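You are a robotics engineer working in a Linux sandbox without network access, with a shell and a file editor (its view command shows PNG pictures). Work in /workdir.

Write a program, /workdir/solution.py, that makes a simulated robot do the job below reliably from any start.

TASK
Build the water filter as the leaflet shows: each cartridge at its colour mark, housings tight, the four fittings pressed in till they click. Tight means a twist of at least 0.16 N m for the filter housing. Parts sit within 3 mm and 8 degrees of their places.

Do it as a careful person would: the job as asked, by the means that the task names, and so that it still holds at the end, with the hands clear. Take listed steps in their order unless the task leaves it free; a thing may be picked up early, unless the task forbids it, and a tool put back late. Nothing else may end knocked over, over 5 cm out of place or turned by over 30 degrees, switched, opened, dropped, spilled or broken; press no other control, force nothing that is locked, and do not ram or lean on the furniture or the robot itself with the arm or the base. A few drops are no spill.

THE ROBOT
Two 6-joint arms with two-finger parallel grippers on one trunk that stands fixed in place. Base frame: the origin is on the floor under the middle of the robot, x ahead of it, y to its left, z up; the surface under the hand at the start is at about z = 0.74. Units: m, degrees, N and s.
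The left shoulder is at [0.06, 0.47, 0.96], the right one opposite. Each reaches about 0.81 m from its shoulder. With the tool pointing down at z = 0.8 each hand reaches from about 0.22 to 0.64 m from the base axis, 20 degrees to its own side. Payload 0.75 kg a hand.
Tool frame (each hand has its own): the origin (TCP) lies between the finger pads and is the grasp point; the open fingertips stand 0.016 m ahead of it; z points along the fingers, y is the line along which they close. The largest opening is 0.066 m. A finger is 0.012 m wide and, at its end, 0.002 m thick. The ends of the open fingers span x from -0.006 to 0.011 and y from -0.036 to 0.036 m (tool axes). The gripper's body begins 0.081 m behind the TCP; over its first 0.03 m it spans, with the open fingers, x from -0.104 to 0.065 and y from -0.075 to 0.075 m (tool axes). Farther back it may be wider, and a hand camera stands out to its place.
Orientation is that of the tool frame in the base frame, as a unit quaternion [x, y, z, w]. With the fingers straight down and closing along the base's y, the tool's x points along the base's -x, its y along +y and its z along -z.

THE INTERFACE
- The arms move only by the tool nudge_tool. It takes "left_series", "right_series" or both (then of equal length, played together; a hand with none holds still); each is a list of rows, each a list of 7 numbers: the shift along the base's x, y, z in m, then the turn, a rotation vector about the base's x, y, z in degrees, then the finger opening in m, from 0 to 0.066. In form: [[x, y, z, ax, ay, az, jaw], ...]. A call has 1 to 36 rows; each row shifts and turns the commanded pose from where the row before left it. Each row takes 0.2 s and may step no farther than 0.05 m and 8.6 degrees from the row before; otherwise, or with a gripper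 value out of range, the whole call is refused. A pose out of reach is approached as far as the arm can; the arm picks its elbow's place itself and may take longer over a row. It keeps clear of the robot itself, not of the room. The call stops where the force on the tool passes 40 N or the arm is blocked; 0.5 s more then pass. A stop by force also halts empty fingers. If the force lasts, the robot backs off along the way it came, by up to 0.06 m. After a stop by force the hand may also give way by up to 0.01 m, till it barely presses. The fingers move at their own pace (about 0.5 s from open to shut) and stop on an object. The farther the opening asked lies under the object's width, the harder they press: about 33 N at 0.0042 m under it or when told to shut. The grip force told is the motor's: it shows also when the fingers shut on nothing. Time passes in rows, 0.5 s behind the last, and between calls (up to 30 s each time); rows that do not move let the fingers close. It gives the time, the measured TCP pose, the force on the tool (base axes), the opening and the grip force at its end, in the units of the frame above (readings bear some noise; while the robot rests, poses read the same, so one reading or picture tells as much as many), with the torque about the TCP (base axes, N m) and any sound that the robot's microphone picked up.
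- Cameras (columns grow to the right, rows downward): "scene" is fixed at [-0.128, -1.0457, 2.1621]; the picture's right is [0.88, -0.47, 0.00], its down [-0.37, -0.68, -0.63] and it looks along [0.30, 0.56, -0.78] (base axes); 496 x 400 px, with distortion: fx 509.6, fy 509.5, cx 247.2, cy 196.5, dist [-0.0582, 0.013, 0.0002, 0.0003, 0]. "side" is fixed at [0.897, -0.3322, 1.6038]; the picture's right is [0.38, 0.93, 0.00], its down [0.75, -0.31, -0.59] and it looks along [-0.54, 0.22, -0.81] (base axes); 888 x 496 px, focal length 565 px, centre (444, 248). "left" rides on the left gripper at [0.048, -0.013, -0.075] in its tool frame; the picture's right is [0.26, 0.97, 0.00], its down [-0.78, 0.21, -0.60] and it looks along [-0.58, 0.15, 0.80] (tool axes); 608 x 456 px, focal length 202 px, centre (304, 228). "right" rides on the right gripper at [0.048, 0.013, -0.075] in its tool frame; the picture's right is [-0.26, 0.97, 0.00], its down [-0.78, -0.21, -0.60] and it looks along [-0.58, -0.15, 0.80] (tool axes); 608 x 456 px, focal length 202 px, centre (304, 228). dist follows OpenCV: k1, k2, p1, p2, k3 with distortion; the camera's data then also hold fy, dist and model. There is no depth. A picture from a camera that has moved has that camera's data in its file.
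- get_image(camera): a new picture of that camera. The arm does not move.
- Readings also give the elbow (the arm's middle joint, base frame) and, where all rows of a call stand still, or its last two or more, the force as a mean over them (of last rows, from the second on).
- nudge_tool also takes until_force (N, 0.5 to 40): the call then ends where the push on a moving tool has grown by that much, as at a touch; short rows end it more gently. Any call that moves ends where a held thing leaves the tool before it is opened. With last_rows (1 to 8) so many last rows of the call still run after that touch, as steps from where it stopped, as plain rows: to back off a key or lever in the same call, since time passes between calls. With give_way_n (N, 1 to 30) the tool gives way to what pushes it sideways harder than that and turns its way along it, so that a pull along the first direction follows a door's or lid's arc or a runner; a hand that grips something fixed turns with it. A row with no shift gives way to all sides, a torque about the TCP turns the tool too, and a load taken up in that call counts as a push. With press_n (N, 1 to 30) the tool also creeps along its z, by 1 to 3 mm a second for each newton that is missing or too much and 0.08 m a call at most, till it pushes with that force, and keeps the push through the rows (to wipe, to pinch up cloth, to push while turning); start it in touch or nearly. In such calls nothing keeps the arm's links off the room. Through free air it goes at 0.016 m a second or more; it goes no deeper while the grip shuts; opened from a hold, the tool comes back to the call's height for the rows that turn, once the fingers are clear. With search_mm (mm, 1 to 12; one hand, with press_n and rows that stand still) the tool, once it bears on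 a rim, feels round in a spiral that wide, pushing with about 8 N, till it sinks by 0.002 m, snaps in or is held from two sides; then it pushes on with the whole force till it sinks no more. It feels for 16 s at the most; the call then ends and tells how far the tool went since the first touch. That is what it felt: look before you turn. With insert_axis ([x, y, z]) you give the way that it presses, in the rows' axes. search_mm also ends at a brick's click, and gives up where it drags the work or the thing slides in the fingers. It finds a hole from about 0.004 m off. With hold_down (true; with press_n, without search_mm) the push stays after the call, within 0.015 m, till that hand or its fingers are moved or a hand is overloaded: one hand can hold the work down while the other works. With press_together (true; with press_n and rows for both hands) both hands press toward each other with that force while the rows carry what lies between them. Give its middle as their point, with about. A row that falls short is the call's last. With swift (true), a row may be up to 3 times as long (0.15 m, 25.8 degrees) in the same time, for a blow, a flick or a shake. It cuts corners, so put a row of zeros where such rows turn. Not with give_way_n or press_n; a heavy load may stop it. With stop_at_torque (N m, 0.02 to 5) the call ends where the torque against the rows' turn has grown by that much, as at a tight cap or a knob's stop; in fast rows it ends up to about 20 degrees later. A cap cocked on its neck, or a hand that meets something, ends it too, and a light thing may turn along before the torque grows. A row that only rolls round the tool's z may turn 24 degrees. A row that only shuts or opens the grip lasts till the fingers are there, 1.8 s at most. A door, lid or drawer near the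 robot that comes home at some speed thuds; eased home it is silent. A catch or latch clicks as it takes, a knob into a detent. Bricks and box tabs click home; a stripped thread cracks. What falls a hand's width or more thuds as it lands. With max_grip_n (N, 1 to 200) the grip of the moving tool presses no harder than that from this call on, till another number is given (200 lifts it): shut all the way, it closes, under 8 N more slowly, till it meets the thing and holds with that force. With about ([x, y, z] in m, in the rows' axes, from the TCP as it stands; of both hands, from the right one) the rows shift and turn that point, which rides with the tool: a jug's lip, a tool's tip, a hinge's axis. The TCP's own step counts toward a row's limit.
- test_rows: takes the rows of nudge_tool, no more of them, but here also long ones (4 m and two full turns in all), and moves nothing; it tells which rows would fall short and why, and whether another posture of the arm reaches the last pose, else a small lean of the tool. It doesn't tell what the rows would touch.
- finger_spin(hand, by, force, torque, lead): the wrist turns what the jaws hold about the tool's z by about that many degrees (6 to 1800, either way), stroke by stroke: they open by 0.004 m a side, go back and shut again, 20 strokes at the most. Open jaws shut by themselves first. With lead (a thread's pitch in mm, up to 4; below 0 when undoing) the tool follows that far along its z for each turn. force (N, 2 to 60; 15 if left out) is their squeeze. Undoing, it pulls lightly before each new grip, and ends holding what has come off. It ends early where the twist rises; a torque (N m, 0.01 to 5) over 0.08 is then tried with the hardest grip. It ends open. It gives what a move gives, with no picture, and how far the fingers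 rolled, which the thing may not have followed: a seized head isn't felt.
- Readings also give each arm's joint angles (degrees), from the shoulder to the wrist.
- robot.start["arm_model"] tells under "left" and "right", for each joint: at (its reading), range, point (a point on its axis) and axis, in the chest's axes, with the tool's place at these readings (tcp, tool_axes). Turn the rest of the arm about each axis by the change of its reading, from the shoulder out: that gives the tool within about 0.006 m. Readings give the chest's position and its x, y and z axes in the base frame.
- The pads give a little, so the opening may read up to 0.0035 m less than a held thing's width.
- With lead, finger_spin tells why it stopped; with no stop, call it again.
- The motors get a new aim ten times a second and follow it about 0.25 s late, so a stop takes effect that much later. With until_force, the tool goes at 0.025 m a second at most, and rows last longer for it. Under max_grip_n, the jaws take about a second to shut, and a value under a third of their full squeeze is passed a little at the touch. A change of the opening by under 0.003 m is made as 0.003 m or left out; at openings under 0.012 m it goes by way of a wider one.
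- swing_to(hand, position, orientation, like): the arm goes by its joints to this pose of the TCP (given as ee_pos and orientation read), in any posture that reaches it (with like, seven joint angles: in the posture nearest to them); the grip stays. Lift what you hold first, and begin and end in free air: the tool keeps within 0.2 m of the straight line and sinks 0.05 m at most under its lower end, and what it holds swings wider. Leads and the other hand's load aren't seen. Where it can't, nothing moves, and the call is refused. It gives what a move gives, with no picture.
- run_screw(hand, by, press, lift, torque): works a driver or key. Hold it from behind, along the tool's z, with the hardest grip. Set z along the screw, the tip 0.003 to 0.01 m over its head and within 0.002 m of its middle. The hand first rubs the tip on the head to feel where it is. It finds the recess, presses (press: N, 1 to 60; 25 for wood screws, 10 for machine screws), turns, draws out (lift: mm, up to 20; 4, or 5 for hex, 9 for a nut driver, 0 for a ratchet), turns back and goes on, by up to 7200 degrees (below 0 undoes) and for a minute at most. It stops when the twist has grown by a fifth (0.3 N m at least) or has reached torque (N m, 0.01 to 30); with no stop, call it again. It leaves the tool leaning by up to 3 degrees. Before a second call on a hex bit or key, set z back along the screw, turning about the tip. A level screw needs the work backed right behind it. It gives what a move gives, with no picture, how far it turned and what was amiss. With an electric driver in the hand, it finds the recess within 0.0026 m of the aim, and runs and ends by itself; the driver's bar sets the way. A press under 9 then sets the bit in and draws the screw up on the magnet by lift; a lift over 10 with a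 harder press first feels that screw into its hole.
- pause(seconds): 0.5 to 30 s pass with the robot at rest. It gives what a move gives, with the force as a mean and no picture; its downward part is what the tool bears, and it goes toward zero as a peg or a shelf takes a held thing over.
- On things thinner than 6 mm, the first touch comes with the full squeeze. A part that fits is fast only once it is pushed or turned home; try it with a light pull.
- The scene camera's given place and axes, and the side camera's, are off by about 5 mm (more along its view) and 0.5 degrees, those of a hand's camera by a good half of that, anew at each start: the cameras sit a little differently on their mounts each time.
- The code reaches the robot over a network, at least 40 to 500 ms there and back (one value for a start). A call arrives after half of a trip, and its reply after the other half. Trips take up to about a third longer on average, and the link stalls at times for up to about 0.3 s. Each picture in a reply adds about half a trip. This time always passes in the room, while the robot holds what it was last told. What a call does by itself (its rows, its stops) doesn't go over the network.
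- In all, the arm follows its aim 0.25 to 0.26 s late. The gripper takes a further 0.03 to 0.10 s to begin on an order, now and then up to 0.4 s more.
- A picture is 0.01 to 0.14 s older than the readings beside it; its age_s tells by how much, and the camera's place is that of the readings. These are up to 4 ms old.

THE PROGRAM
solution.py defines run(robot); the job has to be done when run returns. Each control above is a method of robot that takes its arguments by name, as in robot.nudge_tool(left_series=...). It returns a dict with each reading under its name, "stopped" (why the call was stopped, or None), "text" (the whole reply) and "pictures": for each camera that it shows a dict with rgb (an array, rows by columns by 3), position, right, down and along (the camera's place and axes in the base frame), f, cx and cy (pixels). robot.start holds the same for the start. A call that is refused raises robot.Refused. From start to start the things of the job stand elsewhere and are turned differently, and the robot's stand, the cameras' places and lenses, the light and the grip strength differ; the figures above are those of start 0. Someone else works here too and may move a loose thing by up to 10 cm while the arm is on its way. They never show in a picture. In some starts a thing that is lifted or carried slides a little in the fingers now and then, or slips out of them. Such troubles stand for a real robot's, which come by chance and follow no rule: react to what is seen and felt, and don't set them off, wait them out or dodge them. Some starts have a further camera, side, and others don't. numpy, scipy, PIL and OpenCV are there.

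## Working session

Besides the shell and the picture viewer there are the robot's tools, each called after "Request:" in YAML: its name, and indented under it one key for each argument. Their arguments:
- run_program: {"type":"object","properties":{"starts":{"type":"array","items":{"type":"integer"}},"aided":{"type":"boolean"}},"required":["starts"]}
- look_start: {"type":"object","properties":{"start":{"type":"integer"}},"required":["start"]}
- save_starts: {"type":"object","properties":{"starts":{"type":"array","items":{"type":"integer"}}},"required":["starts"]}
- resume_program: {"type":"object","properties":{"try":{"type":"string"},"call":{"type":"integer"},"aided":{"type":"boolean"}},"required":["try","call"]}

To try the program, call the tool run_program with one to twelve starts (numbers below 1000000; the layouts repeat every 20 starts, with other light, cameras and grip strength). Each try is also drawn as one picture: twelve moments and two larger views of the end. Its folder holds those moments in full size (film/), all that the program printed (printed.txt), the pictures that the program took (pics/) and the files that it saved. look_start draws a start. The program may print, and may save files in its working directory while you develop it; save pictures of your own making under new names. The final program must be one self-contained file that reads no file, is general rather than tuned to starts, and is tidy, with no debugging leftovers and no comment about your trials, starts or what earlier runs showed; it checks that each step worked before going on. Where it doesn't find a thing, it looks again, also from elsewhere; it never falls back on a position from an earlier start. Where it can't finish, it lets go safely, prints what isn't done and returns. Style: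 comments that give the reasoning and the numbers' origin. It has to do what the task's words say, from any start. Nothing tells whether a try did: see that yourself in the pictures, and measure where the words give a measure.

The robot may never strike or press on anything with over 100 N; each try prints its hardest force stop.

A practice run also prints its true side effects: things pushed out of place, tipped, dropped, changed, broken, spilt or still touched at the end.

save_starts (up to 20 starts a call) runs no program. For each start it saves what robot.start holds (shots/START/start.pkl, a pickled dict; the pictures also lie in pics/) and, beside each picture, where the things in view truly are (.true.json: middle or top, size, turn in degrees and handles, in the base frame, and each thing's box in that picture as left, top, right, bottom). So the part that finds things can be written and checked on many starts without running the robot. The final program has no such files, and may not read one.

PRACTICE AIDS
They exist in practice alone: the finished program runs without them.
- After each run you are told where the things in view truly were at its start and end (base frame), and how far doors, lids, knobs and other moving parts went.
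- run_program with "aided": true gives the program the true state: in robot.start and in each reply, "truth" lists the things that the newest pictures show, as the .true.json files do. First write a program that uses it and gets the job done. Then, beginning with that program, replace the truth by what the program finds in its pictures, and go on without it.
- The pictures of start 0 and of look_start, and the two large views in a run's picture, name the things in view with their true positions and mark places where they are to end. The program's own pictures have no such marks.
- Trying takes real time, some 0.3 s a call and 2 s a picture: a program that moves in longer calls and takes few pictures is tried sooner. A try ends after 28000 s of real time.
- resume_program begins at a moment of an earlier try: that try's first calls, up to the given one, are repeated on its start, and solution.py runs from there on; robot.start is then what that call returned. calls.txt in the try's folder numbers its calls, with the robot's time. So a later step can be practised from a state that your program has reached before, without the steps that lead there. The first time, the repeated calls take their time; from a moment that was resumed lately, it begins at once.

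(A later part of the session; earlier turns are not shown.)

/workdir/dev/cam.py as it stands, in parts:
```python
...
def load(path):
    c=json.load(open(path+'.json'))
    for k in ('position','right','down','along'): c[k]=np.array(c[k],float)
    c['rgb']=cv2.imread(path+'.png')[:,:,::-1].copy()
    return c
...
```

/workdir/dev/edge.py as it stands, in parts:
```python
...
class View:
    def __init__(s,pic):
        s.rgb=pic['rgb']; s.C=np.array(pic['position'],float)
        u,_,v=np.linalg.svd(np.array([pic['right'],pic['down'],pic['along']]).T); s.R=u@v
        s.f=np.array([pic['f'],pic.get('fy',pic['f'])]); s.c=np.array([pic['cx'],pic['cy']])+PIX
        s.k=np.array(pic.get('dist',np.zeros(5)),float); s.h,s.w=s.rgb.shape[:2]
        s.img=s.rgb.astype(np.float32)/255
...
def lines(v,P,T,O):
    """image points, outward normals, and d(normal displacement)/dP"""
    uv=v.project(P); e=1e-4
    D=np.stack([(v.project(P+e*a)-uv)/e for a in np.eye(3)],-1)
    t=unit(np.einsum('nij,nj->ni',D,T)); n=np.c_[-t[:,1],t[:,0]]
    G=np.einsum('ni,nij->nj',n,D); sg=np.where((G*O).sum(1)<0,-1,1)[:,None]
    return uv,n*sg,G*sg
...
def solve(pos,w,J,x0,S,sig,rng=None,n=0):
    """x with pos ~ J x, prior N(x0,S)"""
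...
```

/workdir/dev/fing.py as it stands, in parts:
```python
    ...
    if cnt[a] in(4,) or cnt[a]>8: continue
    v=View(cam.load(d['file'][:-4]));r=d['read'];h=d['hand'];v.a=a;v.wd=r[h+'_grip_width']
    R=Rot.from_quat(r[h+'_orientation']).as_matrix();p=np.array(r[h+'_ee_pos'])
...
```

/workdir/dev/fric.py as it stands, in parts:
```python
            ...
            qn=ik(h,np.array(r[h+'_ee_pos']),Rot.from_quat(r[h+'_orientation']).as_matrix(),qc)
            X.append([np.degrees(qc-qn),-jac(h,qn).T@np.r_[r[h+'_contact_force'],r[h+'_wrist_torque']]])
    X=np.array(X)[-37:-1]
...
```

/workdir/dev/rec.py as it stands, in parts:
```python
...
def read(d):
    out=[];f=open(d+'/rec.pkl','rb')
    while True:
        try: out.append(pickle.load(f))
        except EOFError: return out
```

```bash
mkdir -p /workdir/src && cd /workdir/src && cat > a_base.py <<'E'
import cv2
import numpy as np
from scipy.ndimage import gaussian_filter1d
from scipy.spatial.transform import Rotation

# ------------------------------------------------------------------ geometry
# Lengths are in mm, angles in radians, poses are 4 x 4 matrices (or stacks of them).
DEG = np.pi / 180
X, Y, Z = np.eye(3)


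def norm(v):
    return np.linalg.norm(v, axis=-1)


def unit(v):
    return v / np.maximum(norm(v), 1e-12)[..., None]


def dot(a, b):
    return (a * b).sum(-1)


def wrap(angle):
    return (angle + np.pi) % (2 * np.pi) - np.pi


def shift(p):
    p = np.asarray(p, float)
    pose = np.tile(np.eye(4), p.shape[:-1] + (1, 1))
    pose[..., :3, 3] = p
    return pose


def turn(axis, angle=1.0):
    """Rotation by the vector axis * angle."""
    v = np.asarray(angle, float)[..., None] * np.asarray(axis, float)
    pose = shift(np.zeros_like(v))
    pose[..., :3, :3] = Rotation.from_rotvec(v.reshape(-1, 3)).as_matrix().reshape(v.shape + (3,))
    return pose


def invert(pose):
    out = pose.copy()
    out[..., :3, :3] = np.swapaxes(pose[..., :3, :3], -1, -2)
    out[..., :3, 3] = -np.einsum('...ji,...j->...i', pose[..., :3, :3], pose[..., :3, 3])
    return out


def place(pose):
    return pose[..., :3, 3]


def spin(pose, vectors):
    return vectors @ np.swapaxes(pose[..., :3, :3], -1, -2)


def carry(pose, points):
    return spin(pose, points) + (place(pose)[..., None, :] if np.ndim(points) > 1 else place(pose))


def difference(to, start):
    """Shift and rotation vector, in the outer axes, that take one pose to another."""
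    rotation = to[..., :3, :3] @ np.swapaxes(start[..., :3, :3], -1, -2)
    return np.concatenate([place(to) - place(start), Rotation.from_matrix(rotation).as_rotvec()], -1)


def moved(pose, step):
    """The inverse of difference."""
    step = np.asarray(step, float)
    return shift(place(pose) + step[..., :3]) @ turn(step[..., 3:]) @ shift(-place(pose)) @ pose


def about(point, axis, angle):
    return shift(point) @ turn(axis, angle) @ shift(-np.asarray(point, float))


def between(a, b, count):
    """Poses along the straight way from a (left out) to b."""
    return moved(a, np.linspace(0, 1, count + 1)[1:, None] * difference(b, a))


def axes(x, y, z, origin=(0, 0, 0)):
    pose = shift(origin)
    u, _, v = np.linalg.svd(np.array([x, y, z], float).T)
    pose[:3, :3] = u @ v
    return pose


# ---------------------------------------------------------------- kinematics
# From robot.start["arm_model"]: waist, shoulder, elbow, then a roll-pitch-roll wrist.
UPPER_ARM, FOREARM, HAND = np.array([60.0, 0, 300]), 300.0, 199.8
# Joint ranges that are used: short of the stops, of a straight elbow (11 degrees) and of a straight wrist.
LOW = np.array([-150, -95, 24, -160, 10, -168]) * DEG
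HIGH = np.array([150, 66, 165, 160, 120, 168]) * DEG


def links(q):
    """Elbow, wrist and tool poses in the shoulder's frame."""
    q = np.moveaxis(np.asarray(q, float), -1, 0)
    elbow = turn(Z, q[0]) @ turn(Y, q[1]) @ shift(UPPER_ARM) @ turn(Y, q[2])
    wrist = elbow @ shift(FOREARM * Z) @ turn(Z, q[3]) @ turn(Y, q[4])
    return elbow, wrist, wrist @ turn(Z, q[5]) @ shift(HAND * Z)


def forward(q):
    return links(q)[2]


def inverse(tool):
    """Joints for a tool pose in the shoulder's frame (elbow up, wrist pitch positive); NaN out of reach."""
    wrist = place(tool) - HAND * tool[..., :3, 2]
    reach, upper, crank = norm(wrist), norm(UPPER_ARM), np.arctan2(UPPER_ARM[0], UPPER_ARM[2])
    far = reach > upper + FOREARM
    q0 = np.arctan2(wrist[..., 1], wrist[..., 0])
    q1 = (np.arctan2(norm(wrist[..., :2]), wrist[..., 2]) - crank
          - np.arccos(np.clip((upper ** 2 + reach ** 2 - FOREARM ** 2) / (2 * upper * reach), -1, 1)))
    q2 = np.arccos(np.clip((reach ** 2 - upper ** 2 - FOREARM ** 2) / (2 * upper * FOREARM), -1, 1)) + crank
    m = turn(Y, -q1 - q2) @ turn(Z, -q0) @ tool
    q = np.stack([q0, q1, q2, np.arctan2(m[..., 1, 2], m[..., 0, 2]), np.arccos(np.clip(m[..., 2, 2], -1, 1)),
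                  np.arctan2(m[..., 2, 1], -m[..., 2, 0])], -1)
    return np.where(far[..., None], np.nan, q)


def slack(q):
    """How far the joints are inside their ranges; below zero outside."""
    return np.nan_to_num(np.minimum(q - LOW, HIGH - q).min(-1), nan=-1.0)
E
cat > b_view.py <<'E'
# -------------------------------------------------------------------- vision
class View:
    """A picture and the pose of its camera (x right, y down, z along the view)."""

    def __init__(self, picture, pose):
        self.pose = pose
        self.image = picture['rgb'].astype(np.float32) / 255
        self.size = np.array(self.image.shape[1::-1])
        self.focal = np.array([picture['f'], picture.get('fy', picture['f'])])
        self.centre = np.array([picture['cx'], picture['cy']]) - 0.5      # pixel indices count from their middles
        self.dist = np.array(picture.get('dist', np.zeros(5)), float)
        self.blind = np.zeros(self.image.shape[:2], np.float32)

    @property
    def eye(self):
        return place(self.pose)

    def project(self, points):
        local = (points - self.eye) @ self.pose[:3, :3]
        flat = local[..., :2] / np.maximum(local[..., 2:], 1e-3)
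        r2 = np.minimum(dot(flat, flat), 2)[..., None]
        return flat * (1 + r2 * (self.dist[0] + r2 * self.dist[1])) * self.focal + self.centre

    def rays(self, pixels):
        bent = flat = (pixels - self.centre) / self.focal
        for _ in range(3):
            r2 = np.minimum(dot(flat, flat), 2)[..., None]
            flat = bent / (1 + r2 * (self.dist[0] + r2 * self.dist[1]))
        return unit(np.concatenate([flat, np.ones_like(flat[..., :1])], -1) @ self.pose[:3, :3].T)

    def at_height(self, pixels, z):
        rays = self.rays(pixels)
        return self.eye + rays * ((z - self.eye[2]) / np.minimum(rays[..., 2], -1e-3))[..., None]

    def shows(self, points, border=3):
        pixels = self.project(points)
        return ((pixels > border) & (pixels < self.size - 1 - border)).all(-1)

    def across(self, points, along, outward):
        """Pixels of edge points, their outward normals, and how far they move along these per mm."""
        pixels = self.project(points)
        slope = np.stack([(self.project(points + 0.1 * axis) - pixels) / 0.1 for axis in (X, Y, Z)], -1)
        tangent = unit(np.einsum('nij,nj->ni', slope, along))
        normal = tangent[:, ::-1] * [-1, 1]
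        gain = np.einsum('ni,nij->nj', normal, slope)
        sign = np.where(dot(gain, outward) < 0, -1, 1)[:, None]
        return pixels, normal * sign, gain * sign


def camera_pose(picture):
    return axes(picture['right'], picture['down'], picture['along'], np.array(picture['position']) * 1000)


def sample(image, pixels):
    flat = np.clip(pixels, -10, 5000).astype(np.float32).reshape(-1, pixels.shape[-2], 2)
    values = cv2.remap(image, flat, None, cv2.INTER_LINEAR, borderMode=cv2.BORDER_REPLICATE)
    return values.reshape(pixels.shape[:-1] + image.shape[2:])


def profiles(image, pixels, normal, span):
    """Values along each normal, in half pixels, averaged over three pixels along the edge."""
    steps = np.arange(-span, span + 0.25, 0.5)
    line = pixels[:, None] + steps[:, None] * normal[:, None]
    side = normal[:, None, ::-1] * [-1, 1]
    return steps, sum(sample(image, line + k * side) for k in (-1, 0, 1)) / 3


def peaks(steps, strength, count=4):
    """Places and weights (0 to 1) of each row's best maxima; a strength of 1 is a clear edge."""
    middle = strength[:, 1:-1]
    value = np.where((middle > strength[:, :-2]) & (middle >= strength[:, 2:]), middle, 0)
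    row, best = np.arange(len(value))[:, None], np.argsort(-value, axis=1)[:, :count]
    a, b, c = (strength[row, best + k] for k in range(3))
    where = steps[best + 1] + 0.5 * np.clip(0.5 * (a - c) / np.minimum(a - 2 * b + c, -1e-9), -1, 1)
    value = np.maximum(value[row, best], 0)
    return where, np.clip(value - 0.3, 0, 1) * np.sqrt(value / np.maximum(value[:, :1], 1e-9))


def align(found, weight, jacobian, mean, spread, widths, tries=0):
    """The step x for which jacobian @ x best meets one of the edges found for each point.

    The prior is N(mean, spread). Matches are soft and narrow down through widths (pixels); with tries, the
    best of so many random draws from the prior are followed too. Gives score, x, information and matches.
    """
    firm, starts = np.linalg.inv(spread), [np.zeros_like(mean)]
    if tries:
        draws = mean + np.random.default_rng(0).standard_normal((tries, len(mean))) @ np.linalg.cholesky(spread).T
        some = slice(None, None, 1 + len(found) // 150)
        miss = (draws @ jacobian[some].T)[:, :, None] - found[some]
        starts += list(draws[np.argsort(-(weight[some] * np.exp(-0.5 * (miss / widths[0]) ** 2)).max(2).sum(1))[:6]])
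    results = []
    for x in starts:
        for width in np.repeat(widths, 2):
            match = weight * np.exp(-0.5 * ((found - (jacobian @ x)[:, None]) / width) ** 2)
            share = match / (match.sum(1, keepdims=True) + 0.15) / width ** 2
            information = (jacobian.T * share.sum(1)) @ jacobian
            x = np.linalg.solve(information + firm, jacobian.T @ dot(share, found) + firm @ mean)
        results.append((match.max(1).sum() - 0.5 * (x - mean) @ firm @ (x - mean), x, information, match.max(1)))
    return max(results, key=lambda result: result[0])


def circle(centre, radius, count):
    """Points, tangents and outward directions of a level circle."""
    angle = (np.arange(count) + 0.5) / count * 2 * np.pi
    out = np.stack([np.cos(angle), np.sin(angle), 0 * angle], -1)
    return np.array(centre) + radius * out, np.cross(Z, out), out


def outline(low, high, radius, z, spacing):
    """The same for a level rectangle with round corners."""
    middle, half = (np.array(low) + high) / 2, (np.array(high) - low) / 2 - radius
    corners = np.c_[middle + half * [[1, 1], [-1, 1], [-1, -1], [1, -1]], [z] * 4]
    points, outs = [], []
    for k, (a, b) in enumerate(zip(corners, np.roll(corners, -1, 0))):
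        arc, side = int(radius * 1.6 / spacing), int(norm(b - a) / spacing)
        angle = np.r_[k + (np.arange(arc) + 0.5) / max(arc, 1), [k + 1] * side] * np.pi / 2
        outs.append(np.stack([np.cos(angle), np.sin(angle), 0 * angle], -1))
        points.append(a + np.r_[[0] * arc, (np.arange(side) + 0.5) / side][:, None] * (b - a) + radius * outs[-1])
    return np.vstack(points), np.cross(Z, np.vstack(outs)), np.vstack(outs)


# ----------------------------------------------------------- the fixed things
# The work frame has the board's axes and its origin on the board under the middle seal. The figures were
# measured by bundle adjustment of hand-camera pictures.
TABLE = -11.0
BOARD = (-38.9, -416.1), (248.5, 415.2)
MANIFOLD, DECK = ((109.0, -165.2), (236.2, 164.3)), 31.4
NECKS = [np.array([189.1, 27.6 + k * 87.07, 0]) for k in (1, 0, -1)]
NECK_TOP = 53.3
SOCKETS = {'elbow': (129.2, 71.8), 'meter': (129.2, -16.3), 'spout': (203.4, -132.5), 'wheel': (141.1, -132.4)}
SEALS = [np.array([0, k * 88.0, 0]) for k in (1, 0, -1)]


def landmarks():
    """Edges of the fixed things: points, tangents, outward directions, and the colour step across each.

    Facing is 1 for an edge that shows only on the camera's side, -1 only on the far side, 0 for any.
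    """
    grey = np.ones(3) / 3
    edges = [(outline(*BOARD, 0, 0, 12), np.array([1, -0.5, -0.3]) / 0.04, 0),
             (outline(*MANIFOLD, 24.5, DECK, 5.5), np.array([-0.3, 0, -0.7]) / 0.05, 0)]
    for neck in NECKS:
        edges += [(circle(neck + NECK_TOP * Z, 19.8, 20), grey / 0.03, 0),
                  (circle(neck + 56.3 * Z, 5.8, 8), -grey / 0.03, 0),
                  (circle(neck + DECK * Z, 23.0, 16), grey / 0.03, 1)]
    for name, top, radius, hole in (('elbow', 47.6, 9.1, 4.1), ('meter', 47.6, 9.1, 4.1), ('spout', 47.0, 10.5, 5.6)):
        edges += [(circle((*SOCKETS[name], top), hole, 10), grey / 0.03, 0),
                  (circle((*SOCKETS[name], top), radius, 14), grey / 0.03, -1),
                  (circle((*SOCKETS[name], DECK), radius, 14), grey / 0.03, 1)]
    columns = [(*edge, np.tile(step, (len(edge[0]), 1)), np.full(len(edge[0]), facing))
               for edge, step, facing in edges]
    return [np.concatenate(column) for column in zip(*columns)]


LANDMARKS = landmarks()


def register(view, spread, stages):
    """Moves the view's camera till the fixed edges fit. Gives the information gained and the share that fit."""
    points, along, outward, step, facing = LANDMARKS
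    prior, information, matched = view.pose, np.zeros((6, 6)), np.zeros(1)
    for span, widths, tries in stages:
        use = view.shows(points) & ((facing == 0) | (facing * dot(unit(view.eye - points), outward) > 0.05))
        use &= sample(view.blind, view.project(points)) < 0.01
        if use.sum() < 20:
            return np.zeros((6, 6)), 0.0
        pixels, normal, gain = view.across(points[use], along[use], outward[use])
        steps, colours = profiles(view.image, pixels, normal, span)
        strength = 2 * gaussian_filter1d(dot(colours, step[use, None]), 1.5, axis=1, order=1)
        found, weight = peaks(steps, strength * (profiles(view.blind, pixels, normal, span)[1] < 0.01))
        jacobian = -np.c_[gain, np.cross(points[use] - view.eye, gain)]
        _, x, information, matched = align(found, weight, jacobian, difference(prior, view.pose), spread, widths, tries)
        view.pose = moved(view.pose, x)
    return information, matched.mean()
E
cat > /workdir/dev/build.py <<'E'
import glob,sys
src=''.join(open(f).read().rstrip('\n')+'\n\n\n' for f in sorted(glob.glob('/workdir/src/[a-z]_*.py'))).rstrip('\n')+'\n'
open(sys.argv[1] if len(sys.argv)>1 else '/workdir/dev/lib.py','w').write(src)
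E
cd /workdir; python3 dev/build.py; python3 - <<'E'
import sys;sys.path.insert(0,'dev')
from lib import *
import pickle
np.set_printoptions(precision=4,suppress=True,linewidth=200)
SG={'left':np.array([-1,1,1,-1,1,-1.]),'right':np.ones(6)}
for h in SG:
  M=[]
  for n in list(range(20))+list(range(1020,1040)):
    s=pickle.load(open(f'shots/{n}/start.pkl','rb')); m=s['arm_model'][h]
    q=np.array(m['at'])[[0,1,3,4,5,6]]*DEG*SG[h]
    S=shift(np.array(m['point'][1])*1000+[0,0,960])
    T=S@forward(q); T2=axes(*m['tool_axes'],np.array(m['tcp'])*1000+[0,0,960])
    C=invert(T)@camera_pose(s['pictures'][h])
    M.append(np.r_[difference(T2,T),(inverse(invert(S)@T2)-q)/DEG,C[:3,3],C[:3,:3].T.ravel(),np.array(s[h+'_ee_pos'])*1000-place(T)])
  print(h,np.mean(M,0),'\n',np.std(M,0))
E
```

```text
left [ -0.1784   0.3178   0.1954   0.      -0.0008   0.0008  -0.0075  -0.1022   0.116    0.0353  -0.0423  -0.0521  48.4224 -12.4245 -73.9064   0.2571   0.9664  -0.0002  -0.7751   0.2061  -0.5972  -0.5771
   0.1537   0.8021  -0.1934   0.3353   0.2379] 
 [0.0589 0.0525 0.0744 0.0001 0.0001 0.0001 0.0051 0.0082 0.0168 0.0051 0.0098 0.0057 0.5426 0.4506 0.3935 0.0009 0.0002 0.0009 0.0007 0.0008 0.0008 0.0009 0.0011 0.0006 0.1279 0.1173 0.1343]
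right [ -0.2171  -0.3068   0.1419  -0.      -0.0008  -0.0008   0.0085  -0.1003   0.1119  -0.0325  -0.0427   0.0529  48.4284  12.4886 -74.8233  -0.2564   0.9666  -0.0005  -0.7753  -0.206   -0.5971  -0.5772
  -0.1527   0.8022  -0.2121  -0.2518   0.1594] 
 [0.0694 0.0524 0.0728 0.0001 0.0001 0.0001 0.005  0.0073 0.0118 0.006  0.0079 0.0056 0.2261 0.2732 0.1275 0.0009 0.0002 0.001  0.0006 0.0008 0.0008 0.0009 0.0011 0.0006 0.1272 0.1342 0.125 ]
```

```bash
cd /workdir; python3 - <<'E'
import sys;sys.path.insert(0,'dev')
import lib,rec
from lib import *
import pickle
from scipy.optimize import least_squares
np.set_printoptions(precision=4,suppress=True,linewidth=200)
SG={'left':np.array([-1,1,1,-1,1,-1.]),'right':np.ones(6)}
D=[]
for h in SG:
  for n in list(range(20))+list(range(1020,1040)):
    s=pickle.load(open(f'shots/{n}/start.pkl','rb')); m=s['arm_model'][h]
    D.append((np.array(m['at'])[[0,1,3,4,5,6]]*DEG*SG[h],invert(shift(np.array(m['point'][1])*1000))@axes(*m['tool_axes'],np.array(m['tcp'])*1000),np.array(m['point'])*1000))
Q=np.array([d[0] for d in D]);T=np.array([d[1] for d in D]);P=np.array([d[2] for d in D])
print(norm(P[:,3]-P[:,1]).mean(),norm(P[:,5]-P[:,3]).mean())
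def f(x):
    lib.UPPER_ARM=np.array([x[0],0,x[1]]);lib.FOREARM=x[2];lib.HAND=x[3]
    return (difference(T,forward(Q)@shift([x[4],0,0])@turn([0,x[5],0]))*[1,1,1,500,500,500]).ravel()
r=least_squares(f,[60,300,300,199.8,0,0]);print(r.x,r.fun.std())
r=least_squares(lambda x:f(np.r_[x,0,0]),[60,300,300,199.8]);print(r.x,r.fun.std())
for s in (0,3,7,1031):
  L=rec.read(f'runs/005_start{s}');M={h:[] for h in SG}
  for (n0,k0,r0,_),(n,kw,r,_) in zip(L,L[1:]):
    if n=='get_image' and n0!='get_image' and kw['camera'] in SG:
        h=kw['camera'];T=shift(np.array(r0[h+'_ee_pos'])*1000);T[:3,:3]=Rotation.from_quat(r0[h+'_orientation']).as_matrix()
        C=invert(T)@camera_pose(r['pictures'][h]);M[h].append(np.r_[C[:3,3],C[:3,:3].T.ravel()])
  for h in SG: print(s,h,np.median(M[h],0),np.std(M[h],0)[:4])
E
```

```text
305.8563434023933 299.9986408149415
[ 59.5835 300.0306 299.9667 199.7647  -0.0765  -0.0008] 0.16558641272031188
[ 59.6038 300.0069 300.0025 199.738 ] 0.22562194185488546
0 left [ 48.2982 -13.361  -73.845    0.2569   0.9664  -0.0019  -0.7759   0.2049  -0.5966  -0.576    0.1548   0.8026] [0.3183 0.3221 0.1419 0.0006]
0 right [ 48.2539  12.9875 -74.6843  -0.2551   0.9669  -0.0016  -0.7752  -0.2057  -0.5973  -0.578   -0.1511   0.802 ] [0.2935 0.2386 0.1758 0.001 ]
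3 left [ 48.7699 -12.9664 -74.239    0.2562   0.9666   0.0013  -0.7751   0.206   -0.5973  -0.5776   0.1521   0.802 ] [0.3552 0.3237 0.2886 0.0007]
3 right [ 48.0299  12.7278 -74.6089  -0.2557   0.9668   0.0016  -0.7759  -0.2046  -0.5965  -0.5766  -0.1539   0.8026] [0.2258 0.2559 0.1857 0.0009]
7 left [ 48.9068 -12.8426 -73.8663   0.2571   0.9664  -0.001   -0.7756   0.2057  -0.5968  -0.5766   0.1544   0.8024] [0.4401 0.287  0.2944 0.0008]
7 right [ 47.9233  12.7416 -74.5985  -0.2554   0.9668  -0.0007  -0.7756  -0.2051  -0.5971  -0.5773  -0.1521   0.8022] [0.2845 0.1805 0.2564 0.0007]
1031 left [ 48.2905 -13.1566 -74.0372   0.257    0.9664  -0.0009  -0.7755   0.206   -0.5967  -0.5763   0.1542   0.8025] [0.4611 0.3853 0.2102 0.0009]
1031 right [ 48.1196  12.9415 -74.6138  -0.2551   0.9669  -0.0003  -0.7755  -0.205   -0.5973  -0.5775  -0.1519   0.802 ] [0.1906 0.2453 0.1294 0.0008]
```

```bash
cd /workdir/src && sed -i 's/np.array(\[60.0, 0, 300\]), 300.0, 199.8/np.array([59.6, 0, 300]), 300.0, 199.75/' a_base.py && cat > c_arm.py <<'E'
# ------------------------------------------------------------------ the arms
SIDES = {'left': 1, 'right': -1}
OPEN = 66.0
# The hand cameras in their tool frames, as the readings have them.
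MOUNTS = {'left': axes((0.2569, 0.9664, -0.0005), (-0.7753, 0.2058, -0.597), (-0.5769, 0.1538, 0.8022), (48.5, -13.0, -74.0)),
          'right': axes((-0.256, 0.9667, -0.0005), (-0.7754, -0.2055, -0.5971), (-0.5773, -0.1525, 0.8022), (48.1, 12.8, -74.6))}
# What may be wrong in the readings, as standard deviations: six joint zeros, the camera's place and turn on
# its mount, the shoulder's place (with the first guess of the board's) and its tilt.
ERRORS = np.r_[np.array([1.5, 1, 1, 3, 2.5, 3]) * DEG, [4] * 3, [0.3 * DEG] * 3, 7, 7, 5, [0.6 * DEG] * 2]
# What that model leaves unexplained in one picture's camera pose.
JITTER = np.diag(np.r_[[0.35] * 3, [0.07 * DEG] * 3] ** 2)
# Friction holds each joint back from its aim by about this much, whichever way it moves.
PLAY = np.array([0.25, 0.7, 0.55, 0.15, 0.15, 0.22]) * DEG
# Edges of a finger's outline in the tool frame, y counted from its inner face: two ends and the outward direction.
FINGER_EDGES = np.array([[(7.4, 0.06, 16.31), (1.0, -0.12, 15.91), (0, -0.3, 1)],
                         [(-2.6, 0.29, 12.75), (-15.48, 3.82, -23.72), (-1, -1, 0)],
                         [(9.06, 3.79, 12.51), (14.97, 16.24, -16.5), (1, 0.3, 0.3)]])


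def finger_mask(view):
    """The dark grey shapes that come in from the bottom of a hand camera's picture."""
    soft = cv2.GaussianBlur(view.image, (0, 0), 1)
    dark = (soft.max(2) < 0.27) & (soft[..., 1] - soft[..., 0] < 0.04)
    _, labels = cv2.connectedComponents(cv2.morphologyEx(dark.astype(np.uint8), cv2.MORPH_OPEN, np.ones((5, 5))))
    rooted = np.isin(labels, np.setdiff1d(labels[-40:], [0]))
    return cv2.dilate(rooted.astype(np.uint8), np.ones((7, 7))).astype(np.float32)


class Arm:
    """One arm: its calibration against the board, and motion that allows for the joints' friction."""

    def __init__(self, robot, name, stand):
        self.robot, self.name, self.stand = robot, name, stand
        point = np.array(robot.start['arm_model'][name]['point'][1])
        self.shoulder = shift(np.round(1000 * (point + robot.start['chest position'])))
        self.errors, self.spread = np.zeros(len(ERRORS)), np.diag(ERRORS ** 2)
        self.sights, self.finger_sights = [], []
        self.take(robot.start)
        # The commanded pose leads the joints by lead[:, 0] + lead[:, 1] times the direction of their motion.
        self.aim, self.jaw = self.q, OPEN
        self.lead = np.c_[np.zeros(6), PLAY]
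        self.lead_spread = np.array([np.diag([(0.8 * play) ** 2, (0.35 * play) ** 2]) for play in PLAY])

    # -- where things truly are
    def base(self, errors=None):
        errors = self.errors if errors is None else errors
        return self.stand @ self.shoulder @ shift(errors[12:15]) @ turn(np.r_[errors[15:17], 0])

    def tool(self, q=None):
        return self.base() @ forward((self.q if q is None else q) + self.errors[:6])

    def mount(self, errors=None):
        return moved(MOUNTS[self.name], (self.errors if errors is None else errors)[6:12])

    def camera(self, q, errors):
        return self.base(errors) @ forward(q + errors[:6]) @ self.mount(errors)

    def joints(self, tool):
        return wrap(inverse(invert(self.base()) @ tool) - self.errors[:6])

    def camera_slope(self, q):
        pose = self.camera(q, self.errors)
        nudges = np.diag(ERRORS * 1e-3)
        return pose, np.array([difference(self.camera(q, self.errors + d), pose) / d.sum() for d in nudges]).T

    def look(self):
        """A picture whose camera is placed by the fixed edges in it; it also refines the calibration."""
        picture = self.robot.get_image(camera=self.name)['pictures'][self.name]
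        q = inverse(invert(self.shoulder) @ camera_pose(picture) @ invert(MOUNTS[self.name]))
        pose, slope = self.camera_slope(q)
        view = View(picture, pose)
        view.blind = finger_mask(view)
        spread = slope @ self.spread @ slope.T + JITTER
        doubt = view.focal[0] * np.sqrt(np.trace(spread[3:, 3:]) + np.trace(spread[:3, :3]) / 200 ** 2)    # pixels
        stages = [(40, (5, 3, 2), 6000), (12, (3, 2, 1.5), 500), (5, (1.5, 1), 0)]
        information, share = register(view, spread, stages[0 if doubt > 6 else 1 if doubt > 2 else 2:])
        view.share = share
        if share > 0.3:
            # Neighbouring edge points share their errors, so they count for half.
            weight = np.linalg.inv(np.linalg.inv(information / 2 + 1e-9 * np.eye(6)) + JITTER)
            self.sights.append((q, view.pose, weight, slope))
            self.calibrate()
        else:
            view.pose = pose
        view.tool = view.pose @ invert(self.mount())
        return view

    def sight_fingers(self, view):
        """Finds the camera's place on its mount from the outline of the empty fingers."""
        share = np.linspace(0, 1, 9)[:, None]
        points, along, outward = (np.vstack(column) for column in zip(*[
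            ((a + (b - a) * share + self.width / 2 * Y) * flip, (b - a + 0 * share) * flip, (out + 0 * share) * flip)
            for a, b, out in FINGER_EDGES for flip in ((1, 1, 1), (1, -1, 1))]))
        kept, view.pose = view.pose, self.mount()
        spread = self.spread[6:12, 6:12] + JITTER
        for span, widths, tries in ((30, (4, 2), 3000), (6, (2, 1), 0), (4, (1,), 0)):
            pixels, normal, gain = view.across(points, along, outward)
            steps, colours = profiles(view.image, pixels, normal, span)
            grey = np.sqrt(colours.mean(2))
            dark = np.roll(grey, 5, axis=1) < 0.55
            found, weight = peaks(steps, dark * 2 * gaussian_filter1d(grey, 1.5, axis=1, order=1) / 0.03)
            jacobian = -np.c_[gain, np.cross(points - view.eye, gain)]
            _, x, information, matched = align(found, weight, jacobian, difference(self.mount(), view.pose),
                                               spread, widths, tries)
            view.pose = moved(view.pose, x)
        if matched.mean() > 0.5:
            self.finger_sights.append((difference(view.pose, MOUNTS[self.name]), information / 2))
            self.calibrate()
        view.pose = kept
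        return matched.mean()

    def calibrate(self):
        """Fits the errors to all sights; one that disagrees with the rest loses its weight."""
        self.sights = self.sights[:12] + self.sights[12:][-40:]
        q, poses, weights, slopes = (np.array(column) for column in zip(*self.sights))
        for step in range(4):
            information, pull = np.diag(ERRORS ** -2.0), -self.errors / ERRORS ** 2
            for mount, weight in self.finger_sights:
                information[6:12, 6:12] += weight
                pull[6:12] += weight @ (mount - self.errors[6:12])
            miss = difference(poses, self.camera(q, self.errors))
            trust = 1 / (1 + min(step, 1) * np.einsum('ni,nij,nj->n', miss, weights, miss) / 25)
            weighted = np.swapaxes(slopes, 1, 2) @ weights * trust[:, None, None]
            self.spread = np.linalg.inv(information + (weighted @ slopes).sum(0))
            self.errors = self.errors + self.spread @ (pull + np.einsum('nij,nj->i', weighted, miss))

    # -- motion
    def take(self, reply):
        """Keeps this arm's readings."""
        pose = shift(1000 * np.array(reply[self.name + '_ee_pos']))
        pose[:3, :3] = Rotation.from_quat(reply[self.name + '_orientation']).as_matrix()
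        self.q = inverse(invert(self.shoulder) @ pose)
        self.width = 1000 * reply[self.name + '_grip_width']
        self.force = spin(self.stand, np.array(reply.get(self.name + '_mean force', reply[self.name + '_contact_force'])))
        self.reply = reply

    def send(self, aims, **options):
        """Commands these joint aims, one a row. Gives why the robot stopped, or None."""
        poses = forward(np.vstack([self.aim, aims]))
        rows = []
        for step in difference(poses[1:], poses[:-1]):
            parts = int(max(norm(step[:3]) / 49, norm(step[3:]) / (8.5 * DEG))) + 1
            rows += [[*(step[:3] / 1000 / parts).tolist(), *(step[3:] / DEG / parts).tolist(), self.jaw / 1000]] * parts
        self.aim = aims[-1]
        for k in range(0, len(rows), 36):
            self.take(self.robot.nudge_tool(**{self.name + '_series': rows[k:k + 36]}, **options))
            if self.reply['stopped']:
                self.aim = self.q + self.lead[:, 0]
                self.lead_spread[:, 0, 0] += PLAY ** 2
                return self.reply['stopped']
        return None

    def follow(self, path, pace=1.0, rest=3, free=True, **options):
        """Runs through joint positions at so much of the top speed. Each aim leads its joint by the friction."""
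        path = np.vstack([self.q, path])
        poses = forward(path)
        steps = difference(poses[1:], poses[:-1])
        cost = np.max([norm(steps[:, :3]) / 42, norm(steps[:, 3:]) / (7.5 * DEG),
                       np.abs(np.diff(path, axis=0)).max(1) / (10 * DEG)], axis=0) / pace + 1e-6
        clock = np.r_[0, np.cumsum(cost)]
        count = int(np.ceil(clock[-1] + min(clock[-1], 1)))
        speed = np.minimum(np.minimum(np.arange(count) + 1, np.arange(count, 0, -1)), 2)       # ease in and out
        marks = np.r_[0, np.cumsum(speed)] / speed.sum() * clock[-1]
        path = np.stack([np.interp(marks, clock, joint) for joint in path.T], -1)
        ways = [np.zeros(6)]
        for step in np.diff(path, axis=0):
            ways.append(np.clip(ways[-1] + step / (0.04 * DEG), -1, 1))
        ways[0] = ways[1]                                              # the first row only takes up the play
        aims = path + self.lead[:, 0] + self.lead[:, 1] * np.array(ways)
        stopped = self.send(np.vstack([aims] + [aims[-1]] * rest), **options)
        self.lead_spread[:, 0, 0] += PLAY ** 2 * (0.003 + 0.1 * np.abs(path[-1] - path[0]).max())
        if free and rest >= 2 and not stopped:
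            self.learn_lead(ways[-1])
        return stopped

    def learn_lead(self, way):
        """A Kalman step for each joint that was moving at the end."""
        for j in np.nonzero(np.abs(way) == 1)[0]:
            seen, spread = np.array([1, way[j]]), self.lead_spread[j]
            gain = spread @ seen / (seen @ spread @ seen + (0.08 * PLAY[j]) ** 2 + (0.02 * DEG) ** 2)
            self.lead[j] += gain * (self.aim[j] - self.q[j] - seen @ self.lead[j])
            self.lead[j, 1] = np.clip(self.lead[j, 1], 0.2 * PLAY[j], 2.5 * PLAY[j])
            self.lead_spread[j] = spread - np.outer(gain, seen @ spread) + np.diag([0, (0.03 * PLAY[j]) ** 2])

    def line(self, tool, pace=0.3, **options):
        """Moves the tool straight to a pose."""
        step = difference(tool, self.tool())
        count = int(max(norm(step[:3]) / 5, norm(step[3:]) / (3 * DEG))) + 1
        return self.follow(self.joints(between(self.tool(), tool, count)), pace, **options)

    def settle(self, tool, within=0.4):
        """Corrects a small miss."""
        for _ in range(4):
            miss = difference(tool, self.tool())
            if norm(miss[:3]) < within and norm(miss[3:]) < within * DEG:
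                break
            self.line(tool, rest=2)

    def grip(self, jaw, **options):
        self.jaw = float(np.clip(jaw, 0, OPEN))
        return self.send(np.array([self.aim]), **options)
E
cd /workdir; python3 dev/build.py
cat > dev/devx.py <<'E'
"""Practice helpers."""
import sys,pickle,time,json,glob
sys.path.insert(0,'/workdir/dev')
import lib
from lib import *
np.set_printoptions(precision=2,suppress=True,linewidth=220)
class Rec:
    def __init__(s,robot,n=0):
        s._r=robot; s.start=robot.start; s.Refused=robot.Refused; s.f=open('rec.pkl','wb'); s.n=n; s.truth={}; s.t=0; s._d('start',{},robot.start)
    def _d(s,n,kw,r):
        r2=dict(r); r2['pictures']={k:{a:b for a,b in v.items() if a!='rgb'} for k,v in r.get('pictures',{}).items()}
        s.t=r.get('time',s.t); s.last=r
        pickle.dump((n,kw,r2,s.n),s.f); s.f.flush()
    def __getattr__(s,n):
        if n.startswith('_'): raise AttributeError(n)
        def call(**kw):
            r=getattr(s._r,n)(**kw); s.n+=1; s._d(n,kw,r); return r
        return call
    def __reduce__(s): return (int,(s.n,))
LOG=None
def log(*a):
    global LOG
    if LOG is None: LOG=open('log.txt','w')
    print(*a,file=LOG,flush=True)
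def things(r):
    t=r['truth']; return t['things'] if isinstance(t,dict) else t
def true_stand(r):
    S={tuple(o['centre']) for o in things(r) if o['name']=='housing seal'}; assert len(S)==3
    c=np.mean(list(S),0)*1000; return shift([-c[0],-c[1],-751])
def ori(az,tilt,roll=0,p=(0,0,0)):
    return shift(p)@turn(Z,az*DEG)@turn(Y,(180-tilt)*DEG)@turn(Z,roll*DEG)
def jmove(a,T,**kw):
    q=a.joints(T); assert np.isfinite(q).all(),'reach'
    return a.follow(np.linspace(a.q,q,30)[1:],**kw)
def heading(a,p): d=np.array(p)-place(a.base()); return np.arctan2(d[1],d[0])/DEG
def st(a,T=None):
    r=a.reply;h=a.name;s='#%d t%.0f %s '%(a.robot.n,r['time'],h[0])
    if T is not None: d=difference(a.tool(),T); s+='err %s %s '%(d[:3].round(1),(d[3:]/DEG).round(1))
    else: s+='at %s '%place(a.tool()).round(1)
    s+='lag %s F%s T%s w%.1f g%.0f'%(((a.aim-a.q-a.lead[:,0])/DEG).round(1),a.force.round(0),r[h+'_wrist_torque'],a.width,r[h+'_finger_force'])
    known=('time','stopped','text','truth','pictures','chest')
    ex={k:v for k,v in r.items() if not k.startswith(('left_','right_')+known) and 'joints allow' not in k}
    return s+(' STOP '+r['stopped'] if r['stopped'] else '')+(' '+str(ex) if ex else '')
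def save(R,name,obj): pickle.dump((R.n,obj),open('ck_%s.pkl'%name,'wb')); log('CHECKPOINT',name,R.n)
def tr(R,stand,*names):
    return [(o['name'],carry(stand,np.array(o['centre'])*1000).round(1).tolist(),o['tilt'],o['yaw']) for o in things(R.last) if any(n in o['name'] for n in names)]
E
cat > solution.py <<'E'
import sys; sys.path.insert(0,'/workdir/dev')
from devx import *
def run(robot):
    R=Rec(robot); stand=true_stand(robot.start); log('stand',place(stand))
    A={h:Arm(R,h,stand) for h in SIDES}
    for h,a in A.items():
        v=a.look(); log(h,'share',v.share,'fing',a.sight_fingers(v))
    def park(a):
        q=np.array([0,-30,115,0,80,0])*DEG; a.follow(np.linspace(a.q,q,30)[1:]); log(st(a))
    for a in A.values(): park(a)
    rng=np.random.default_rng(1)
    for h,a in A.items():
        s=SIDES[h]
        for p,az,tilt,roll in (((20,150*s,230),0,5,0),((60,90*s,170),20,30,0),((40,120*s,200),-20,15,70*s),((0,200*s,220),0,10,-70*s),((100,60*s,160),0,45,0),((100,60*s,170),-25,45,0),((140,70*s,170),25,45,150*s)):
            T=ori(heading(a,p)+az*s,tilt,roll,p)
            if slack(a.joints(T))<0: log('skip',p); continue
            jmove(a,T); log(st(a,T)); v=a.look(); f=a.sight_fingers(v)
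            log('   share %.2f fing %.2f'%(v.share,f),a.errors*np.r_[[1/DEG]*6,[1]*3,[1/DEG]*3,[1]*3,[1/DEG]*2])
        T=ori(heading(a,(100,60*s,0)),45,0,(100,60*s,160)); jmove(a,T); log(st(a,T))
        for k in range(14):
            T=shift(rng.normal(size=3)*(10 if k<5 else 2 if k<10 else .7))@T
            a.line(T); log(st(a,T))
            if k%2: a.line(T,rest=2); log('  again',st(a,T))
        log(a.lead.T/DEG)
        park(a)
    save(R,'cal',A)
E
echo ok
```

```text
ok
```

Request:
run_program:
  starts: [0,7]
  aided: true

```text
start 0: the program ran to its end; ended at 183 s after 76 calls; force stops 0; side effects: none; picture: runs/008_start0/film.png
truly, at the start (base frame, m): housing seal middle [0.321, -0.002, 0.765], turned -90.0 degrees; white sediment cartridge middle [0.425, 0.189, 0.793], turned 14.0 degrees; blue end plug middle [0.3, 0.262, 0.763], turned -130.0 degrees; housing seal middle [0.321, -0.09, 0.765], turned -90.0 degrees; black carbon cartridge middle [0.409, 0.321, 0.793], turned 151.0 degrees; blue end plug middle [0.364, 0.055, 0.763], turned -105.0 degrees; housing seal middle [0.321, -0.178, 0.765], turned -90.0 degrees; orange scale cartridge middle [0.431, 0.128, 0.793], turned -18.0 degrees; blue end plug middle [0.387, 0.249, 0.763], turned 130.0 degrees; filter housing middle [0.504, 0.13, 0.779], turned -89.0 degrees; filter housing middle [0.539, 0.252, 0.779], turned -1.0 degrees; filter housing middle [0.469, -0.311, 0.779], turned 57.0 degrees; chrome spout middle [0.511, -0.43, 0.822], turned -90.0 degrees; black handwheel middle [0.386, -0.117, 0.761], turned -110.0 degrees; inlet elbow middle [0.326, -0.454, 0.759], turned 94.0 degrees; flow meter middle [0.367, -0.317, 0.769], turned 68.0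 degrees
truly, at the end (base frame, m): housing seal middle [0.321, -0.002, 0.765], turned -90.0 degrees; white sediment cartridge middle [0.425, 0.189, 0.793], turned 14.0 degrees; blue end plug middle [0.3, 0.262, 0.763], turned -130.0 degrees; housing seal middle [0.321, -0.09, 0.765], turned -90.0 degrees; black carbon cartridge middle [0.409, 0.321, 0.793], turned 151.0 degrees; blue end plug middle [0.364, 0.055, 0.763], turned -105.0 degrees; housing seal middle [0.321, -0.178, 0.765], turned -90.0 degrees; orange scale cartridge middle [0.431, 0.128, 0.793], turned -18.0 degrees; blue end plug middle [0.387, 0.249, 0.763], turned 130.0 degrees; filter housing middle [0.504, 0.13, 0.779], turned -89.0 degrees; filter housing middle [0.539, 0.252, 0.779], turned -1.0 degrees; filter housing middle [0.469, -0.311, 0.779], turned 57.0 degrees; chrome spout middle [0.511, -0.43, 0.822], turned -90.0 degrees; black handwheel middle [0.386, -0.117, 0.761], turned -110.0 degrees; inlet elbow middle [0.326, -0.454, 0.759], turned 94.0 degrees; flow meter middle [0.367, -0.317, 0.769], turned 68.0 degrees

start 7: the program ran to its end; ended at 166 s after 76 calls; force stops 0; side effects: none; picture: runs/008_start7/film.png
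truly, at the start (base frame, m): housing seal middle [0.321, 0.198, 0.765], turned -90.0 degrees; white sediment cartridge middle [0.408, 0.399, 0.793], turned -90.0 degrees; blue end plug middle [0.583, 0.327, 0.752], turned 172.0 degrees; housing seal middle [0.321, 0.11, 0.765], turned -90.0 degrees; black carbon cartridge middle [0.304, 0.468, 0.793], turned 36.0 degrees; blue end plug middle [0.348, 0.391, 0.763], turned -52.0 degrees; housing seal middle [0.321, 0.022, 0.765], turned -90.0 degrees; orange scale cartridge middle [0.408, 0.325, 0.793], turned -90.0 degrees; blue end plug middle [0.645, 0.385, 0.752], turned -83.0 degrees; filter housing middle [0.511, 0.335, 0.8], turned -90.0 degrees; filter housing middle [0.511, 0.435, 0.8], turned -90.0 degrees; filter housing middle [0.472, -0.124, 0.779], turned 38.0 degrees; chrome spout middle [0.511, -0.23, 0.822], turned -90.0 degrees; black handwheel middle [0.348, -0.269, 0.761], turned 15.0 degrees; inlet elbow middle [0.546, -0.193, 0.759], turned 1.0 degrees; flow meter middle [0.374, -0.215, 0.769], turned 96.0 degrees
truly, at the end (base frame, m): housing seal middle [0.321, 0.198, 0.765], turned -90.0 degrees; white sediment cartridge middle [0.408, 0.399, 0.793], turned -90.0 degrees; blue end plug middle [0.583, 0.327, 0.752], turned 172.0 degrees; housing seal middle [0.321, 0.11, 0.765], turned -90.0 degrees; black carbon cartridge middle [0.304, 0.468, 0.793], turned 36.0 degrees; blue end plug middle [0.348, 0.391, 0.763], turned -52.0 degrees; housing seal middle [0.321, 0.022, 0.765], turned -90.0 degrees; orange scale cartridge middle [0.408, 0.325, 0.793], turned -90.0 degrees; blue end plug middle [0.645, 0.385, 0.752], turned -83.0 degrees; filter housing middle [0.511, 0.335, 0.8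], turned -90.0 degrees; filter housing middle [0.511, 0.435, 0.8], turned -90.0 degrees; filter housing middle [0.472, -0.124, 0.779], turned 38.0 degrees; chrome spout middle [0.511, -0.23, 0.822], turned -90.0 degrees; black handwheel middle [0.348, -0.269, 0.761], turned 15.0 degrees; inlet elbow middle [0.546, -0.193, 0.759], turned 1.0 degrees; flow meter middle [0.374, -0.215, 0.769], turned 96.0 degrees
```

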